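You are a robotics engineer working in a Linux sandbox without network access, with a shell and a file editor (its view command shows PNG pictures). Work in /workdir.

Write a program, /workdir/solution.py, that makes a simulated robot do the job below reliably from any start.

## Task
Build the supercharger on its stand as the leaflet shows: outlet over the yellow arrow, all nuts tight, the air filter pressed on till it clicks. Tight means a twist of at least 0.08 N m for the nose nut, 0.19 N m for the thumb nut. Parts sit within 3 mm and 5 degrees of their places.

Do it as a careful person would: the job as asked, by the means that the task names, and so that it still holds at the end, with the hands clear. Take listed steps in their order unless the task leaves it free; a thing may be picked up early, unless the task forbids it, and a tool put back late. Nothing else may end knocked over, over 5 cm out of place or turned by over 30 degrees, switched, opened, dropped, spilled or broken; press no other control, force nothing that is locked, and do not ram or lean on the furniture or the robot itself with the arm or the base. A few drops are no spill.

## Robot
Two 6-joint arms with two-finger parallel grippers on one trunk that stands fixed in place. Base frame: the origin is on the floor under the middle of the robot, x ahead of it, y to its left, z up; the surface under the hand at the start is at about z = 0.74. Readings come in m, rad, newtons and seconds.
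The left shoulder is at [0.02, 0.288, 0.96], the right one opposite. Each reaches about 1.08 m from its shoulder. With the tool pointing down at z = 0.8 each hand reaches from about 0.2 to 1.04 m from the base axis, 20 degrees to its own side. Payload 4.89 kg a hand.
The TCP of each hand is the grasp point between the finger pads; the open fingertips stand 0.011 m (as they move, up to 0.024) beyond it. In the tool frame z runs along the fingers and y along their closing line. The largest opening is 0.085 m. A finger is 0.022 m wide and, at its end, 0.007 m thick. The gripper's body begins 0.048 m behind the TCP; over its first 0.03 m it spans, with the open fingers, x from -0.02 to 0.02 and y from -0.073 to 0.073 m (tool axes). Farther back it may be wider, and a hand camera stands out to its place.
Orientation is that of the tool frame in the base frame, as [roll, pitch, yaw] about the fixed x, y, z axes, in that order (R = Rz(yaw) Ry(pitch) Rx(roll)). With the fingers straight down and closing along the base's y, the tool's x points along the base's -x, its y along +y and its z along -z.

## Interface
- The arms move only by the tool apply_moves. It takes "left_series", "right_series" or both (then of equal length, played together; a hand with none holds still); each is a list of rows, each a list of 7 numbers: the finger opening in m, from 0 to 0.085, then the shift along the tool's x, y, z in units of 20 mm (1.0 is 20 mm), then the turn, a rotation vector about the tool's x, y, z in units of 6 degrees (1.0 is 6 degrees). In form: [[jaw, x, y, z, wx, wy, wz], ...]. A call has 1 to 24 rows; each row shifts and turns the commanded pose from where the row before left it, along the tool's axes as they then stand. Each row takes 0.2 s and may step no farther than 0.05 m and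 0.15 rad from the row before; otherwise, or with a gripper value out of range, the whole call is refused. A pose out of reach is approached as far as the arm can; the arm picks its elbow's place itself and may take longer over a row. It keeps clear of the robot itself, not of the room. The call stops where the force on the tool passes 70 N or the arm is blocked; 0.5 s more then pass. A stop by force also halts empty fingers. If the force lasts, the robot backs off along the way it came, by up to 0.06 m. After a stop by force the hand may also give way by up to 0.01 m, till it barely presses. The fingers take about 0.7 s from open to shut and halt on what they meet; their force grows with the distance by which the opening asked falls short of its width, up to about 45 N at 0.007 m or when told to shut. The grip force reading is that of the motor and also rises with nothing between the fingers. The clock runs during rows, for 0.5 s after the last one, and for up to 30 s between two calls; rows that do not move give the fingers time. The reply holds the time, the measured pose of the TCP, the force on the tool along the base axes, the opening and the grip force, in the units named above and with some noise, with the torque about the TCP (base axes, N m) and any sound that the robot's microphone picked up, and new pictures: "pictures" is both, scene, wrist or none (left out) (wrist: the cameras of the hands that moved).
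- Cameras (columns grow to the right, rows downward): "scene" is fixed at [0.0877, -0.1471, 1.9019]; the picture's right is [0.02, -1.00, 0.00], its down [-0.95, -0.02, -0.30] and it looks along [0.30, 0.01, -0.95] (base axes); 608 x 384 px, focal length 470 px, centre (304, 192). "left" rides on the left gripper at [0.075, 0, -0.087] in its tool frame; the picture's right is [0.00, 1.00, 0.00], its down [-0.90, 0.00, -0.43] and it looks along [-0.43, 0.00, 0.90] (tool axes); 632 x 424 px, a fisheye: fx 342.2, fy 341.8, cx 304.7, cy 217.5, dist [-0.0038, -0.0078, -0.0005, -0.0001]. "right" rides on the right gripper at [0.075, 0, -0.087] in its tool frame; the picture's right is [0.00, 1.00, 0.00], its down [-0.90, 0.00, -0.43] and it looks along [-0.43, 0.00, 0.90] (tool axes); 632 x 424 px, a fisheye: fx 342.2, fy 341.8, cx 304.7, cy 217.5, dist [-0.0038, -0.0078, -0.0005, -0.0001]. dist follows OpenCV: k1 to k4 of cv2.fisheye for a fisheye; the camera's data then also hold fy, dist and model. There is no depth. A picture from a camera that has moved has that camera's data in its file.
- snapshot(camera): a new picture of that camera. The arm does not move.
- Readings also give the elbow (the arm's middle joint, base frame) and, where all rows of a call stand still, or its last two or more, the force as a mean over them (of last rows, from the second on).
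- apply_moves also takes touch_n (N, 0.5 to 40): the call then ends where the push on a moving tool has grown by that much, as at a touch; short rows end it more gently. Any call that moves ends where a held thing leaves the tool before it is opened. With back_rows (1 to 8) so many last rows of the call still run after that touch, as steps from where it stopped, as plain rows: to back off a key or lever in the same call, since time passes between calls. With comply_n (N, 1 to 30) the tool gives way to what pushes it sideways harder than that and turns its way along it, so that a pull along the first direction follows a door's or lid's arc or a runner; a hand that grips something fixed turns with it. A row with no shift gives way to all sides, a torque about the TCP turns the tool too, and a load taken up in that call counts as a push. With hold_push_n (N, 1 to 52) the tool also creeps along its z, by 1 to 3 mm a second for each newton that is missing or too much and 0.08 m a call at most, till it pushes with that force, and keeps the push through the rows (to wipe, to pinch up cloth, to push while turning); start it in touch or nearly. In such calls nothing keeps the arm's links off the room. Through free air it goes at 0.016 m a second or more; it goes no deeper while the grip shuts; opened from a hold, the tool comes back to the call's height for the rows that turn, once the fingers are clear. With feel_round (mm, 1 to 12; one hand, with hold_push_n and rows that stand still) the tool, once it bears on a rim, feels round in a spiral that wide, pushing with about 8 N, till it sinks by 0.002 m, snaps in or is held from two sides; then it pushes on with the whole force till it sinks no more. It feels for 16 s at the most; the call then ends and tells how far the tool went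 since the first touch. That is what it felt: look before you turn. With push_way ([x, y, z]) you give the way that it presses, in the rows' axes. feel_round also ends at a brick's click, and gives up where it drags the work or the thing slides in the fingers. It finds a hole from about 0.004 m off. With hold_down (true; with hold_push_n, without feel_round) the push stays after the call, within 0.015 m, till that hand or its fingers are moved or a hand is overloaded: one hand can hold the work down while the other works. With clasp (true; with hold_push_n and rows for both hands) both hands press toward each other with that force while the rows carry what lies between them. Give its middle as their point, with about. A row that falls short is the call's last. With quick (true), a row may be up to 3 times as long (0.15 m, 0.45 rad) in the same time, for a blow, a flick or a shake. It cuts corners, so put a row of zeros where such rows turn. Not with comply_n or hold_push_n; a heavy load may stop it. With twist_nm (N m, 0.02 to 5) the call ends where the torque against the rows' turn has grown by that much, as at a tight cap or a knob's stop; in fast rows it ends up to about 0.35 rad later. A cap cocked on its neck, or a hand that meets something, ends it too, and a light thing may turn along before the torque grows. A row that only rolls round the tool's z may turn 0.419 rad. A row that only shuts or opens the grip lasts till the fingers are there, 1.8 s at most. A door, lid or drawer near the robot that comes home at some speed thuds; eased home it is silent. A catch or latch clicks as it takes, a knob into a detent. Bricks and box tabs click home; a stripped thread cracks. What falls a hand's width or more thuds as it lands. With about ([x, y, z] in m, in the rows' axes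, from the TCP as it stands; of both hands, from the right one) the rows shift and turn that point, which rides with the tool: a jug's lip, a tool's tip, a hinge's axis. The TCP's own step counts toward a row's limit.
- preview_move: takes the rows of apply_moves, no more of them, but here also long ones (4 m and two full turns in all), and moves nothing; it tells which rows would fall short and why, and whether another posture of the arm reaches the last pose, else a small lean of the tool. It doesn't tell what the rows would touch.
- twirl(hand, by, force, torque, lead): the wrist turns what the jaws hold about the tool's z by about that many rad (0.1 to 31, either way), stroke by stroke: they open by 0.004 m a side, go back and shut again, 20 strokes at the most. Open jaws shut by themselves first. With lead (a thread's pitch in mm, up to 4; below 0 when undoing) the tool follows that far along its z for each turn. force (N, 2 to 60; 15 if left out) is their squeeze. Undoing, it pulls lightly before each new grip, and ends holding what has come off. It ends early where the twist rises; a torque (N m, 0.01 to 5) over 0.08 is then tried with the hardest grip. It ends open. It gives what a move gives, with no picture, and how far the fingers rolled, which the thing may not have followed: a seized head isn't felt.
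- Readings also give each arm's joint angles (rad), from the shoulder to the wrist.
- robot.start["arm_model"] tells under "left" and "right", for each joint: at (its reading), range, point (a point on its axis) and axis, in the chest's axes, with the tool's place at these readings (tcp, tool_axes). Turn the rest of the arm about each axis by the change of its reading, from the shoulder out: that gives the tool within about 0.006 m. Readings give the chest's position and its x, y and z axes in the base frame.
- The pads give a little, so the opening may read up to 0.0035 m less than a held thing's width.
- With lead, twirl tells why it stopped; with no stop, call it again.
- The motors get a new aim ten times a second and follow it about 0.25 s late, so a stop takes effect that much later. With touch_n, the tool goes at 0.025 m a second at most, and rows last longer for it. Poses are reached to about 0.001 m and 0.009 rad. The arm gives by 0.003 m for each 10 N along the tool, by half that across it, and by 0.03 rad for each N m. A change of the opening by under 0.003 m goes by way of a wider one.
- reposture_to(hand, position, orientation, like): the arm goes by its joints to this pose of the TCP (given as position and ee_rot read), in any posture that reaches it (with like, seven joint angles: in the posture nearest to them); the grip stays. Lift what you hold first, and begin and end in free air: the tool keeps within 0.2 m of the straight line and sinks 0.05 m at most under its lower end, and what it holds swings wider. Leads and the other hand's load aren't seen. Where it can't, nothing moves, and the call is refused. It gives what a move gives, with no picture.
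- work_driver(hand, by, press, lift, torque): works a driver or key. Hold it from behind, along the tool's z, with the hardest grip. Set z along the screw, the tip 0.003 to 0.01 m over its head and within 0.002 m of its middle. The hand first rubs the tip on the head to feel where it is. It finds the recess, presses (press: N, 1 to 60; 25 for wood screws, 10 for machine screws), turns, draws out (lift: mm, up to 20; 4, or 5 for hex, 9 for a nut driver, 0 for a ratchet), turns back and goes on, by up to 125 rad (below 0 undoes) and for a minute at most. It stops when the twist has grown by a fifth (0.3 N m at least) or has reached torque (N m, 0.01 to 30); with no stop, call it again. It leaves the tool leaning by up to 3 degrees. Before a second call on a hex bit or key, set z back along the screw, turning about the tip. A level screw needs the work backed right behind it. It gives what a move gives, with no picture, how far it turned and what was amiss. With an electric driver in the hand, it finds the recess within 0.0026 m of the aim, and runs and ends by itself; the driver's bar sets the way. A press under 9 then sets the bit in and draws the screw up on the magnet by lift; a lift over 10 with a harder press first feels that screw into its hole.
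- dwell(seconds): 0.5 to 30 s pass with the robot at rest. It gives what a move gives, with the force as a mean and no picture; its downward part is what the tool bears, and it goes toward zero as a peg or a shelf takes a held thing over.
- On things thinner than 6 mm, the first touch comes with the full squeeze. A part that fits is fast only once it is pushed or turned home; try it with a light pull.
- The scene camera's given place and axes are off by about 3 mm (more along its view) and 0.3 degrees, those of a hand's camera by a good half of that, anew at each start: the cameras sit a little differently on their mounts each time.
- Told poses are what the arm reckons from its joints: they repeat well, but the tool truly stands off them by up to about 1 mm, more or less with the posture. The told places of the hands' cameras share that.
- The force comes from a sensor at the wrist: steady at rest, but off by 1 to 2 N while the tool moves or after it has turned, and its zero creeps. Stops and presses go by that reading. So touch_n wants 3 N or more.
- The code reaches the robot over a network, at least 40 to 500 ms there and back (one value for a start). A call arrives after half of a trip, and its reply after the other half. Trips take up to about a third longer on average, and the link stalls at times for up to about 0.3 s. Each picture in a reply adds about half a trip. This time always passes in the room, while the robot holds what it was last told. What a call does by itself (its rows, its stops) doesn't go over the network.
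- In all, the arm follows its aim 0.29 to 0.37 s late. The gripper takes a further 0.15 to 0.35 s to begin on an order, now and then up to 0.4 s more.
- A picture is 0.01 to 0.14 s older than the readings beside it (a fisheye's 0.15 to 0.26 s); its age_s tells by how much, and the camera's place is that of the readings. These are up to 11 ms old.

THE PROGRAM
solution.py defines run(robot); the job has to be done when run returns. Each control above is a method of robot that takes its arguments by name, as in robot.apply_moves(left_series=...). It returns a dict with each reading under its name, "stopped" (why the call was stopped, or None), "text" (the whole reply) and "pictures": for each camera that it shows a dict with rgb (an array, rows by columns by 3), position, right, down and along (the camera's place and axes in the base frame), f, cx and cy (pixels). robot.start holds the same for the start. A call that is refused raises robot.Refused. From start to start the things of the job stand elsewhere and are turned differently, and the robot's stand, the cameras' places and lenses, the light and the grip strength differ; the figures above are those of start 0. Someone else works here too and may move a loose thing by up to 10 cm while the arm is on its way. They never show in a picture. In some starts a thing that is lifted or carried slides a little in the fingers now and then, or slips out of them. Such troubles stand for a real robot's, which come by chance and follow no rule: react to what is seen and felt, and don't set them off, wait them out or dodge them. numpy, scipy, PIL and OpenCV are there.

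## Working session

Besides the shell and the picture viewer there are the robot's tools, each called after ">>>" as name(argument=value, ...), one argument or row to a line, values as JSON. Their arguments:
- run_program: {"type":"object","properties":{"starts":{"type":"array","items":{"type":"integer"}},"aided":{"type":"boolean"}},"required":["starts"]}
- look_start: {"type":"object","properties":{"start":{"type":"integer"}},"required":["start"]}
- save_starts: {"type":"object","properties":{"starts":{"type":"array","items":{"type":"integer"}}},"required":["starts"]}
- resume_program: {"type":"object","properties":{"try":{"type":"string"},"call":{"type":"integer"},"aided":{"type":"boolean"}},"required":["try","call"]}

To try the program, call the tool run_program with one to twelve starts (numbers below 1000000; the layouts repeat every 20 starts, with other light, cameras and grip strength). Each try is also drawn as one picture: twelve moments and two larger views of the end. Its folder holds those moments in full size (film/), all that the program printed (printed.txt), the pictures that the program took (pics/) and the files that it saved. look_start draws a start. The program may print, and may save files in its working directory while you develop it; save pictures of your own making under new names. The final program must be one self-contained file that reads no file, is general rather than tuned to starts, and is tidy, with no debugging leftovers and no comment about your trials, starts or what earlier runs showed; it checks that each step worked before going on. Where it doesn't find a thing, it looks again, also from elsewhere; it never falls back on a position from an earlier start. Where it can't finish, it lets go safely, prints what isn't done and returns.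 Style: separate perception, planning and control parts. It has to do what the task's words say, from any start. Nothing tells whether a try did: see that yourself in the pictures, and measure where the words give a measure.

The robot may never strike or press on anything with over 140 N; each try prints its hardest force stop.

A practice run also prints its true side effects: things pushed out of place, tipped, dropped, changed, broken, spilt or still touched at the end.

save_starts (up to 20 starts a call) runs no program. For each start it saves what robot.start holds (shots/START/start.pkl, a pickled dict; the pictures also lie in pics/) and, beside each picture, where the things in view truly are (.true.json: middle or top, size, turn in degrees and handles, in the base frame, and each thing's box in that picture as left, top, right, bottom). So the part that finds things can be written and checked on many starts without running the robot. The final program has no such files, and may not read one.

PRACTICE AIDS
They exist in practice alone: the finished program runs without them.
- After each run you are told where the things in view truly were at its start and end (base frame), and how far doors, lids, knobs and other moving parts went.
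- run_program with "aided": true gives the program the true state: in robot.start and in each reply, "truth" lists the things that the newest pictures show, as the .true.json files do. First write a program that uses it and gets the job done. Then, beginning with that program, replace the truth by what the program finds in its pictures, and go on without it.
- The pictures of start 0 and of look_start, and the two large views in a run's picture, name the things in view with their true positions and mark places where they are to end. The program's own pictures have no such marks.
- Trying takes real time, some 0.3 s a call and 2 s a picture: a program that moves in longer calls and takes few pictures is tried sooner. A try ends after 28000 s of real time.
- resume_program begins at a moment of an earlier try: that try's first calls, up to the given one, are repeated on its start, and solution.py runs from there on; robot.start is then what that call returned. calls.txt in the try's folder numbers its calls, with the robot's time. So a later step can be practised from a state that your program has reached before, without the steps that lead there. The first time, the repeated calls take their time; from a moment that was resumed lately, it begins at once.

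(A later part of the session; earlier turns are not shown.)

```bash
cd /workdir && wc -l src/*.py && cat mk.sh && cat dev/wrap.py
```

```text
  297 src/00_head.py
  133 src/10_kit.py
  241 src/20_see.py
  176 src/30_bench.py
  287 src/40_plan.py
  148 src/50_control.py
  235 src/60_job.py
 1517 total
#!/bin/bash
# ./mk.sh final | ./mk.sh 'dict(stop=3)' [extra.py]
cd /workdir; cat src/*.py > main.py
if [ "$1" = final ]; then cp main.py solution.py; else { cat main.py; echo; [ -n "$2" ] && cat "$2"; echo "CFG=${1:-dict()}"; cat dev/wrap.py; } > solution.py; fi
python3 -m py_compile solution.py && python3 -m pyflakes main.py 2>/dev/null; wc -l main.py
# dev recorder; exec'd after the sources.  CFG = dict(stop=n steps, resume=path, after=callable)
import pickle,sys,time as _t,io,traceback,os
np.set_printoptions(precision=1,suppress=True,linewidth=200)
_KN={k.name:k for k in PLAINEST_FIRST}; _SH={'STAND':STAND}
class Rec:
    def __init__(s,robot): s.r=robot; s.start=robot.start; s.Refused=robot.Refused; s.n=0; s.log=[]; s.t=robot.start['time_s']; s.truth=robot.start.get('truth'); s.f=open('trace.txt','a')
    def note(s,*a): print(*a,file=s.f); s.f.flush()
    def __getattr__(s,name):
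        fn=getattr(s.r,name)
        def call(**k):
            fr=sys._getframe(1); tags=[]
            while fr and len(tags)<6:
                if fr.f_code.co_name not in ('play','call','<lambda>','<listcomp>','w'): tags.append(fr.f_code.co_name)
                fr=fr.f_back
            s.n+=1
            try: r=fn(**k)
            except s.Refused as e: s.note(s.n,'REFUSED',name,tags,e); raise
            s.t=r.get('time_s',s.t); s.truth=r.get('truth') or s.truth
            lite={a:b for a,b in r.items() if a!='pictures'}; lite['pictures']={c:{a:b for a,b in p.items() if a!='rgb'} for c,p in (r.get('pictures') or {}).items()}
            s.log.append((s.n,name,tags,k,lite))
            side='left' if 'left_series' in k or k.get('hand')=='left' else 'right'; line='%d t%.0f %s'%(s.n,s.t,'<'.join(tags[:3]))
            if side+'_position' in r and name!='preview_move':
                line+=' %s n%d p%s F%s T%s o%.1f'%(side[0],len(k.get(side+'_series',[])),np.array(r[side+'_position'])*1e3,np.array(r[side+'_ft_force']),(np.array(r[side+'_ft_torque'])*1e3).round().astype(int),r[side+'_opening']*1e3)
                line+=''.join(' %s=%s'%(a,str(b)[:140]) for a,b in r.items() if b is not None and (a=='stopped' or a not in s.start and 'mean' not in a and 'allow' not in a and 'stopped in' not in a))
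            elif name=='preview_move' and 'fall short' in r['text']: line+=' '+r['text'][:150]
            s.note(line); return r
        return call
class Pk(pickle.Pickler):
    def persistent_id(s,o):
        if isinstance(o,Kind): return ('kind',o.name)
        if isinstance(o,Rec): return ('robot',0)
        if isinstance(o,type) and o.__name__ in globals() and globals()[o.__name__] is o and o.__module__==Frame.__module__: return ('cls',o.__name__)
def _dump(o):
    if isinstance(o,Kind): return ('K',o.name)
    if isinstance(o,Rec): return ('R',)
    if isinstance(o,(Frame,Part,Bench,Arm,Reach,Seat,Pose,Job,Hold,Plan)): return ('O',type(o).__name__,{a:_dump(b) for a,b in vars(o).items() if a not in ('reply','choices') and not(a=='frame' and isinstance(o,Pose))})
    if isinstance(o,list): return ('L',[_dump(x) for x in o])
    if isinstance(o,dict): return ('D',{a:_dump(b) for a,b in o.items()})
    return ('V',o)
def _load(d,rec=None):
    if d[0]=='K': return _KN[d[1]]
    if d[0]=='R': return rec
    if d[0]=='O':
        o=object.__new__(globals()[d[1]]); o.__dict__.update({a:_load(b,rec) for a,b in d[2].items()}); return o
    if d[0]=='L': return [_load(x,rec) for x in d[1]]
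    if d[0]=='D': return {a:_load(b,rec) for a,b in d[1].items()}
    return d[1]
def _truth_of(rec,kind,p):
    nm={'spacer':'long spacer','bearing':'sealed bearing'}.get(kind.name,kind.name)
    c=[t for t in rec.truth or [] if t['name']==nm]
    return min(c,key=lambda t:np.linalg.norm(np.array(t['centre'])-p)) if c else None
class _Stop(BaseException): pass
def run(robot):
    rec=Rec(robot); job=Job(rec); looks=[]; T0=_t.time()
    if CFG.get('resume'):
        n,d=pickle.load(open(CFG['resume'],'rb')); old=_load(d,rec); rec.n=n
        job.bench=old.bench; job.steps=list(LEAFLET_STEPS[len(LEAFLET_STEPS)-len(old.steps):]); job.arm=job.arms[old.arm.side]
        for s_,a in job.arms.items(): o=old.arms[s_]; a.mount,a.stand,a.jaws,a.tool_in_camera=o.mount,o.stand,o.jaws,o.tool_in_camera
    def wrapm(cls,name,post):
        f=getattr(cls,name)
        def w(*a,**k):
            r=f(*a,**k); post(r,*a,**k); return r
        setattr(cls,name,w)
    def wrapf(name,post):
        f=globals()[name]
        def w(*a,**k):
            r=f(*a,**k); post(r,*a,**k); return r
        globals()[name]=w
    def ck(*a,**k):
        done=len(LEAFLET_STEPS)-len(job.steps)+(1 if len(a)>2 else 0); steps=job.steps; job.steps=list(LEAFLET_STEPS[done:])
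        pickle.dump((rec.n,_dump(job)),open('ck%02d.pkl'%done,'wb')); job.steps=steps
        msg='== done %d call %d t%.0f real %.0f'%(done,rec.n,rec.t,_t.time()-T0)
        if len(a)>2 and rec.truth:
            p=job.bench.seated[-1]; t=_truth_of(rec,p.kind,p.middle)
            if t: msg+=' %s truth-seat %s tilt %s'%(p.kind.name,(np.array(t['centre'])-p.middle)*1e3,t['tilt'])
        elif len(a)<=2: msg+=' '+' '.join('%s%d'%(p.kind.name.split()[-1][:3],p.merit*100) for p in job.bench.loose)
        rec.note(msg); save()
        if done>=CFG.get('stop',99): raise _Stop
    def save(): pickle.dump((rec.log,looks),open('log.pkl','wb'))
    wrapm(Job,'survey',ck); wrapm(Job,'do_step',ck)
    wrapm(Arm,'look',lambda v,arm:looks.append((rec.n,arm.side,rec.log[-1][2],_dump(v.tool),arm.opening,_dump(arm.mount),_dump(arm.stand),_dump(job.bench))))
    def chk(r,b,part,view):
        t=_truth_of(rec,part.kind,part.middle); rec.note('   check',part.kind.name,r,'%.2f'%part.merit,(part.middle-t['centre'])*1e3 if t else '')
    wrapm(Bench,'check',chk)
    def sg(r,kind,grip,view,*a,**k):
        rec.note('   seen_grip',kind.name,'at',r.frame.origin*1e3,'d',(r.frame.origin-grip.origin)*1e3,'rot %.1f'%(Rotation.from_matrix(r.frame.axes@grip.axes.T).as_rotvec()[1]/DEG),'sup %.2f'%r.support); looks.append((rec.n,'grip',kind.name,_dump(grip),_dump(r.frame)))
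    wrapf('seen_grip',sg)
    wrapm(Job,'choose',lambda p,*a:rec.note('   plan',p.part.kind.name,p.side,'yaw %.0f tilt %.0f > yaw %.0f tilt %.0f'%(wrap(p.pick.yaw)/DEG,p.pick.tilt/DEG,p.home.yaw/DEG,p.home.tilt/DEG)))
    try:
        if CFG.get('before'): CFG['before'](job,rec)
        else: job.build()
    except _Stop: pass
    except Exception: print(traceback.format_exc()[-1500:])
    finally: save()
    if CFG.get('after'):
        try: CFG['after'](job,rec)
        finally: save()
```

```bash
cd /workdir && cat src/00_head.py src/10_kit.py
```

```text
"""Builds the supercharger on its stand, in the order of the leaflet.

Sections: geometry, the kit, perception, planning, control, the job.
Lengths are in metres and angles in radians unless a name says otherwise.
"""
import heapq
from copy import copy
from dataclasses import dataclass, field, replace
from functools import cached_property, lru_cache
from itertools import count, islice

import cv2
import numpy as np
from scipy.optimize import least_squares
from scipy.spatial import Delaunay, cKDTree
from scipy.spatial.transform import Rotation

# ======================================================================
# Geometry
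# ======================================================================

MM = 0.001
DEG = np.pi / 180
UP = np.array([0.0, 0.0, 1.0])
FINGERS_DOWN = np.diag([-1.0, 1.0, -1.0])


def rot_z(angle):
    c, s = np.cos(angle), np.sin(angle)
    return np.array([[c, -s, 0], [s, c, 0], [0, 0, 1]])


def rot_y(angle):
    c, s = np.cos(angle), np.sin(angle)
    return np.array([[c, 0, s], [0, 1, 0], [-s, 0, c]])


def wrap(angle, period=2 * np.pi):
    return (angle + period / 2) % period - period / 2


def heading(angle):
    return np.array([np.cos(angle), np.sin(angle), 0.0])


def unit(v):
    return v / (np.linalg.norm(v, axis=-1, keepdims=True) + 1e-12)


def gap(a, b):
    """Distance between two points as seen from above."""
    return float(np.hypot(a[0] - b[0], a[1] - b[1]))


def at_height(p, z):
    return np.array([p[0], p[1], z])


def mm(*values):
    return np.array(values, float) * MM


def grid(*ticks):
    return np.stack(np.meshgrid(*ticks, indexing="ij"), -1).reshape(-1, len(ticks))


@dataclass(frozen=True, eq=False)
class Frame:
    """Place of a thing: the middle of its foot, and its axes as columns."""
    origin: np.ndarray = field(default_factory=lambda: np.zeros(3))
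    axes: np.ndarray = field(default_factory=lambda: np.eye(3))

    @property
    def yaw(self):
        return float(np.arctan2(-self.axes[0, 1], self.axes[1, 1]))

    @property
    def upright(self):
        return self.axes[2, 2] > 0.9

    @property
    def inverse(self):
        return self.relative(Frame())

    def to_world(self, points):
        return np.asarray(points) @ self.axes.T + self.origin

    def to_local(self, points):
        return (np.asarray(points) - self.origin) @ self.axes

    def carry(self, inner):
        return Frame(self.to_world(inner.origin), self.axes @ inner.axes)

    def relative(self, outer):
        return Frame(self.to_local(outer.origin), self.axes.T @ outer.axes)

    def step_to(self, other):
        """Shift and rotation vector from this frame to the other, along this one's axes."""
        step = self.relative(other)
        return np.r_[step.origin, Rotation.from_matrix(step.axes).as_rotvec()]

    def stepped(self, step):
        return self.carry(Frame(step[:3], Rotation.from_rotvec(step[3:]).as_matrix()))

    def shifted(self, by):
        return Frame(self.origin + by, self.axes)

    def turned(self, turn, about):
        return Frame(about + turn @ (self.origin - about), turn @ self.axes)


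@dataclass(frozen=True, eq=False)
class Pose:
    """A tool pose with a level closing line; tilt swings the fingertips toward the heading yaw."""
    p: np.ndarray
    yaw: float
    tilt: float = 0.0

    @classmethod
    def nearest(cls, frame):
        along = frame.axes[:, 2]
        return cls(frame.origin, frame.yaw, float(np.arctan2(along @ heading(frame.yaw), -along[2])))

    @cached_property
    def frame(self):
        return Frame(self.p, rot_z(self.yaw) @ rot_y(-self.tilt) @ FINGERS_DOWN)

    def shifted(self, by):
        return replace(self, p=self.p + by)

    def at(self, z):
        return replace(self, p=at_height(self.p, z))

    def swung(self, angle, about):
        return Pose(about + rot_z(angle) @ (self.p - about), self.yaw + angle, self.tilt)


def outside_by(excess):
    """Signed distance to a body, from how far a point exceeds it along each of its directions."""
    return np.linalg.norm(np.maximum(excess, 0), axis=-1) + np.minimum(excess.max(-1), 0)


def circle(radius, z):
    """Points round a circle about the z axis, and their tangents."""
    angle = np.linspace(0, 2 * np.pi, int(np.clip(radius / (0.3 * MM), 20, 90)), endpoint=False)
    c, s = np.cos(angle), np.sin(angle)
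    return np.c_[radius * c, radius * s, np.full_like(c, z)], np.c_[-s, c, np.zeros_like(c)]


def segment(a, b):
    """Points along a straight line, and their tangents."""
    count = int(np.clip(np.linalg.norm(b - a) / (2 * MM), 1, 30))
    share = (np.arange(count)[:, None] + 0.5) / count
    return a + share * (b - a), np.tile(unit(b - a), (count, 1))


@dataclass(frozen=True, eq=False)
class Tube:
    """A cylinder about the z axis of its frame; crisp names those of its edges that show in a picture."""
    radius: float
    low: float
    high: float
    bore: float
    paint: str
    crisp: str
    frame: Frame

    @property
    def bounds(self):
        return np.array([[-self.radius, -self.radius, self.low], [self.radius, self.radius, self.high]])

    @property
    def hull(self):
        return np.vstack([circle(self.radius, z)[0][::2] for z in np.linspace(self.low, self.high, 3)])

    def distance(self, q, hollow):
        rho = np.hypot(q[..., 0], q[..., 1])
        across = np.maximum(rho - self.radius, self.bore - rho if hollow and self.bore else -1)
        return outside_by(np.stack([across, np.maximum(self.low - q[..., 2], q[..., 2] - self.high)], -1))

    def edges(self, eye):
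        found = [circle(r, z) for r in (self.radius, self.bore) if r
                 for end, z in (("foot", self.low), ("top", self.high)) if end in self.crisp]
        span = np.hypot(eye[0], eye[1])
        if span > self.radius and "sides" in self.crisp:
            for side in (-1, 1):
                foot = self.radius * heading(np.arctan2(eye[1], eye[0]) + side * np.arccos(self.radius / span))
                found.append(segment(foot + self.low * UP, foot + self.high * UP))
        return found


@dataclass(frozen=True, eq=False)
class Ball:
    radius: float
    paint: str
    frame: Frame

    @property
    def bounds(self):
        return np.outer([-1, 1], np.full(3, self.radius))

    @property
    def hull(self):
        return self.radius * unit(grid(*np.linspace(*self.bounds, 4).T))

    def distance(self, q, hollow):
        return np.linalg.norm(q, axis=-1) - self.radius

    def edges(self, eye):
        sine = self.radius / np.linalg.norm(eye)
        facing = Rotation.align_vectors([eye], [UP])[0]
        return [tuple(facing.apply(v) for v in circle(self.radius * np.sqrt(1 - sine ** 2), self.radius * sine))]


@dataclass(frozen=True, eq=False)
class Box:
    bounds: np.ndarray
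    paint: str
    crisp: str
    frame: Frame

    @property
    def hull(self):
        return grid(*np.linspace(*self.bounds, 5).T)

    def distance(self, q, hollow):
        return outside_by(np.maximum(self.bounds[0] - q, q - self.bounds[1]))

    def edges(self, eye):
        corner = grid(*self.bounds.T)
        return [segment(corner[i], corner[i | bit]) for i in range(8) for bit in (1, 2, 4)
                if not i & bit and ("sides" if bit == 1 else "top" if i & 1 else "foot") in self.crisp]


def tube(radius, low, high, paint, bore=0, crisp="top sides foot", at=(0, 0, 0), axes=np.eye(3)):
    """A Tube, from sizes in millimetres."""
    return Tube(*mm(radius, low, high, bore), paint, crisp, Frame(mm(*at), axes))


def box(x, y, z, paint, crisp="top sides foot", axes=np.eye(3)):
    """A Box, from its three ranges in millimetres."""
    return Box(np.sort(np.array([x, y, z]).T * MM, axis=0), paint, crisp, Frame(axes=axes))


class Shape:
    """A rigid thing as a union of painted solids."""

    def __init__(self, *solids):
        self.solids = solids

    def placed(self, frame):
        """The solids as they stand when the shape is at that place."""
        return [replace(solid, frame=frame.carry(solid.frame)) for solid in self.solids]

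    def distance(self, points, hollow=True):
        return np.min([s.distance(s.frame.to_local(points), hollow) for s in self.solids], axis=0)

    @lru_cache(maxsize=None)
    def shell(self, step, offset=0.0):
        """Points a step apart on the outside, or that far off it, with their normals and paints."""
        points, normals, paints = [], [], []
        for solid in self.solids:
            low, high = solid.bounds + np.array([[-1], [1]]) * (offset + 0.45 * step)
            q = grid(*[np.linspace(a, b, int((b - a) / step) + 2) for a, b in zip(low, high)])
            miss = solid.distance(q, False) - offset
            q, miss = q[abs(miss) < step / 2], miss[abs(miss) < step / 2]
            normal = unit(np.stack([solid.distance(q + d, False) - solid.distance(q - d, False)
                                    for d in 1e-5 * np.eye(3)], -1))
            q = q - normal * miss[:, None]
            keep = self.distance(solid.frame.to_world(q + 0.1 * MM * normal), not offset) > offset
            if not offset:
                keep &= solid.distance(q, True) < 0.1 * MM
            points.append(solid.frame.to_world(q[keep]))
            normals.append(normal[keep] @ solid.frame.axes.T)
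            paints += [solid.paint] * keep.sum()
        return np.vstack(points), np.vstack(normals), np.array(paints)

    def hides(self, points, eye):
        """Which points the shape covers as seen from the eye."""
        steps = 0.4 * MM * np.arange(2, 40) ** 1.6
        rays = points[:, None] + unit(eye - points)[:, None] * steps[:, None]
        return (self.distance(rays) < -0.12 * MM).any(axis=1)

    def edges(self, eye):
        """The edge points that show from the eye, and their tangents."""
        points, tangents = [], []
        for solid in self.solids:
            others = [other for other in self.solids if other is not solid and other.paint == solid.paint]
            for p, t in solid.edges(solid.frame.to_local(eye)):
                p = solid.frame.to_world(p)
                free = Shape(*others).distance(p) > 0.1 * MM if others else np.ones(len(p), bool)
                points.append(p[free])
                tangents.append(t[free] @ solid.frame.axes.T)
        points, tangents = np.vstack(points), np.vstack(tangents)
        shown = ~self.hides(points, eye)
        return points[shown], tangents[shown]


# ======================================================================
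# The kit and the hand (sizes in millimetres)
# ======================================================================

QUARTERS = np.arange(4) * 90 * DEG
STUDS = [71 * heading(angle) for angle in QUARTERS]
STUD_TOP = 144 * MM
SHAFT_TOP = 146 * MM
LYING = rot_y(90 * DEG)
BENCH_TOP = 0.74
CRADLE = 3 * MM

STAND = Shape(
    box((-95.1, 95.1), (-95.1, 95.1), (0, 10), "slate", crisp="top"),
    box((-46, -36), (-78, -42), (9, 10.3), "gold", crisp=""),
    box((-76, -62), (-75, -25), (9, 10.3), "gold", crisp=""),
    *[tube(3.9, 10, 13, "grey", crisp="top", at=corner) for corner in grid([-86, 86], [-86, 86], [0])],
    tube(44.3, 10, 26, "grey", bore=29, crisp="top"),
    tube(28.9, 10, 20, "grey", crisp=""),
    tube(12.8, 20, 20.6, "copper", bore=9.4, crisp="top"),
    *[box((40, 71), (-9.2, 9.2), (10, 26), "grey", crisp="top", axes=rot_z(angle)) for angle in QUARTERS],
    *[tube(10.8, 10, 26, "grey", crisp="top", at=stud) for stud in STUDS],
    *[tube(2.75, 26, 143, "steel", crisp="sides", at=stud) for stud in STUDS],
    *[tube(2.1, 143, 144, "steel", crisp="top", at=stud) for stud in STUDS])
RACK = Shape(
    box((-25, 25), (-23, 177), (0, 8), "grey"),
    tube(16, 8, 22, "grey"),
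    *[tube(2.5, 8, 28, "steel", at=(0, 48 + 36 * peg, 0), crisp="") for peg in range(4)])
LEANING = rot_y(-63 * DEG)
LEAFLET = Shape(box((0, 300), (-210, 210), (-2, 0), "grey", crisp="top", axes=LEANING))
LEAFLET_FOOT = Shape(*[box(x, y, (-1, 0), paint, axes=LEANING) for paint, x, y in (
    ("grey", (0, 25), (-210, 210)), ("grey", (25, 150), (-210, -185)), ("grey", (25, 150), (185, 210)),
    ("bench", (-30, 0), (-240, 240)), ("bench", (0, 100), (-240, -210)), ("bench", (0, 100), (210, 240)))])


@dataclass(frozen=True, eq=False)
class Kind:
    """A sort of part: what it looks like and how it is held."""
    name: str
    shape: Shape
    height: float
    radius: float
    width: float           # between the pads
    hold: float            # height of the fingertips over its foot
    count: int = 1
    symmetry: int = 0      # how often it repeats in a turn; 0 if it is round
    reversible: bool = False


def kind(name, solids, height, radius, width, hold, **traits):
    return Kind(name, Shape(*solids), *mm(height, radius, width, hold), **traits)


ROTOR = kind("rotor", [
    tube(11.5, 24, 61, "dark", crisp="sides foot"), tube(9.5, 61, 65, "dark", crisp=""),
    tube(7, 65, 79.3, "steel"), tube(4.9, 0, 132, "steel", crisp="top sides"), tube(2.8, 132, 144, "steel")],
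    height=144, radius=12, width=10, hold=105)
STATOR = kind("stator", [
    tube(22.6, 0, 5, "copper", bore=13, crisp="foot"), tube(23.8, 5, 45, "dark", crisp="sides"),
    tube(23, 45, 50, "copper", bore=13, crisp="top")],
    height=50, radius=24, width=48, hold=38, reversible=True)
JACKET = kind("cooling jacket", [tube(28.9, 0.5, 57.5, "red", bore=24.5)],
              height=58, radius=29, width=58, hold=48, reversible=True)
SPACER = kind("spacer", [tube(6.8, 0.3, 54.6, "dark", bore=3.5)],
              height=55, radius=7, width=13.5, hold=41, count=4, reversible=True)
PLATE = kind("back plate", [
    tube(56, 0, 8, "grey", bore=13.2), tube(20, 8, 18, "grey", bore=13.2),
    *[box((50, 66), (-7, 7), (0, 8), "grey", axes=rot_z(angle), crisp="") for angle in QUARTERS],
    *[tube(10, 0.5, 8, "grey ear", bore=4.5, at=stud) for stud in STUDS]],
    height=18, radius=81, width=40, hold=9.5, symmetry=4)
BEARING = kind("bearing", [
    tube(13, 0.3, 11.5, "steel", bore=5.3), tube(13, 11, 11.6, "grey", bore=11, crisp=""),
    tube(11, 11, 12, "rose", bore=7.6, crisp="top")],
    height=12, radius=13, width=26, hold=6, reversible=True)
SEAL = kind("seal ring", [tube(29, 0, 16, "green", bore=20)],
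            height=16, radius=29, width=58, hold=4, reversible=True)
COLLAR = kind("shaft collar", [tube(8.4, 0.3, 9.7, "copper", bore=5.2)],
              height=10, radius=8.5, width=16.5, hold=3, reversible=True)
WHEEL = kind("compressor wheel", [
    tube(30, 0, 2.5, "gold"), tube(22, 2.5, 8, "gold", crisp=""), tube(15, 8, 20, "gold", crisp=""),
    tube(8.7, 20, 26.3, "gold", bore=5.1, crisp="top")],
    height=26, radius=30, width=58.5, hold=0.9)
NOSE_NUT = kind("nose nut", [tube(8.5, 0, 10.8, "purple", crisp="sides foot"), Ball(8.9 * MM, "purple", Frame(mm(0, 0, 10.8)))],
                height=20, radius=9, width=17.2, hold=3)
VOLUTE = kind("volute", [
    tube(54, 0, 30, "steel", crisp=""), tube(38, 30, 44, "grey", bore=22.5, crisp=""),
    tube(25.8, 44, 70, "grey", bore=22.5),
    *[tube(9, 0.5, 30, "steel", bore=4.5, at=stud, crisp="sides foot") for stud in STUDS],
    *[tube(9, 30, 36.7, "grey ear", bore=4.5, at=stud, crisp="top") for stud in STUDS],
    tube(16, 0, 60, "steel", at=(0, -46.5, 20), axes=LYING, crisp="sides"),
    tube(16, 60, 110, "grey pipe", at=(0, -46.5, 20), axes=LYING, crisp="sides top")],
    height=70, radius=81, width=52, hold=47, symmetry=1)
THUMB_NUT = kind("thumb nut", [tube(7, 0, 5, "steel", crisp=""), tube(12.2, 5.5, 16.8, "gold", bore=3.2)],
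                 height=17, radius=12.5, width=24.8, hold=4, count=4)
COUPLER = kind("outlet coupler", [tube(20.5, 0, 46, "blue", bore=16.5)],
               height=46, radius=20.5, width=40.7, hold=10, reversible=True)
FILTER = kind("air filter", [
    tube(30, 0, 13, "black"), tube(28, 13, 46, "red", crisp=""), tube(26.5, 46, 51, "black")],
    height=51, radius=30, width=53, hold=32)
PLAINEST_FIRST = [SEAL, NOSE_NUT, COUPLER, PLATE, VOLUTE, WHEEL, JACKET, FILTER, STATOR, THUMB_NUT, BEARING, COLLAR,
                  SPACER, ROTOR]

ROTOR_IN_RACK = Frame(mm(0, 0, 10))
FULL_RACK = Shape(*RACK.solids, *ROTOR.shape.placed(ROTOR_IN_RACK))

WIDEST = 0.085
PALM = 0.048
PAD_HALF_WIDTH = 0.011
CAMERA = mm(75, 0, -87)


def fingertip(opening):
    """How far the fingertips stand beyond the TCP."""
    return np.sqrt(0.05715 ** 2 - (opening / 2 - 0.0049) ** 2) - 0.0325


def fingers(opening_mm):
    """Pads and linkage in the tool's frame."""
    half, tip = opening_mm / 2, fingertip(opening_mm * MM) / MM
    links = ((11, half, half + 7.5, tip - 38, tip), (14, half, half + 20, tip - 45, tip - 34),
             (20, half, half + 32, tip - 66, tip - 41), (20, min(half, 20), 66, -95, -62))
    return Shape(*[box((-depth, depth), (side * inner, side * outer), (low, high), "black")
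                   for side in (-1, 1) for depth, inner, outer, low, high in links])


@lru_cache(maxsize=None)
def hand_points(opening_mm):
    """Points on the fingers, body, camera and wrist in the tool's frame."""
    near = Shape(*fingers(opening_mm).solids, box((-20, 20), (-45, 45), (-95, -48), "black"))
    far = Shape(tube(45, -300, -78, "black"), box((35, 100), (-25, 25), (-130, -72), "black"))
    return np.vstack([near.shell(5 * MM)[0], far.shell(10 * MM)[0]])
```

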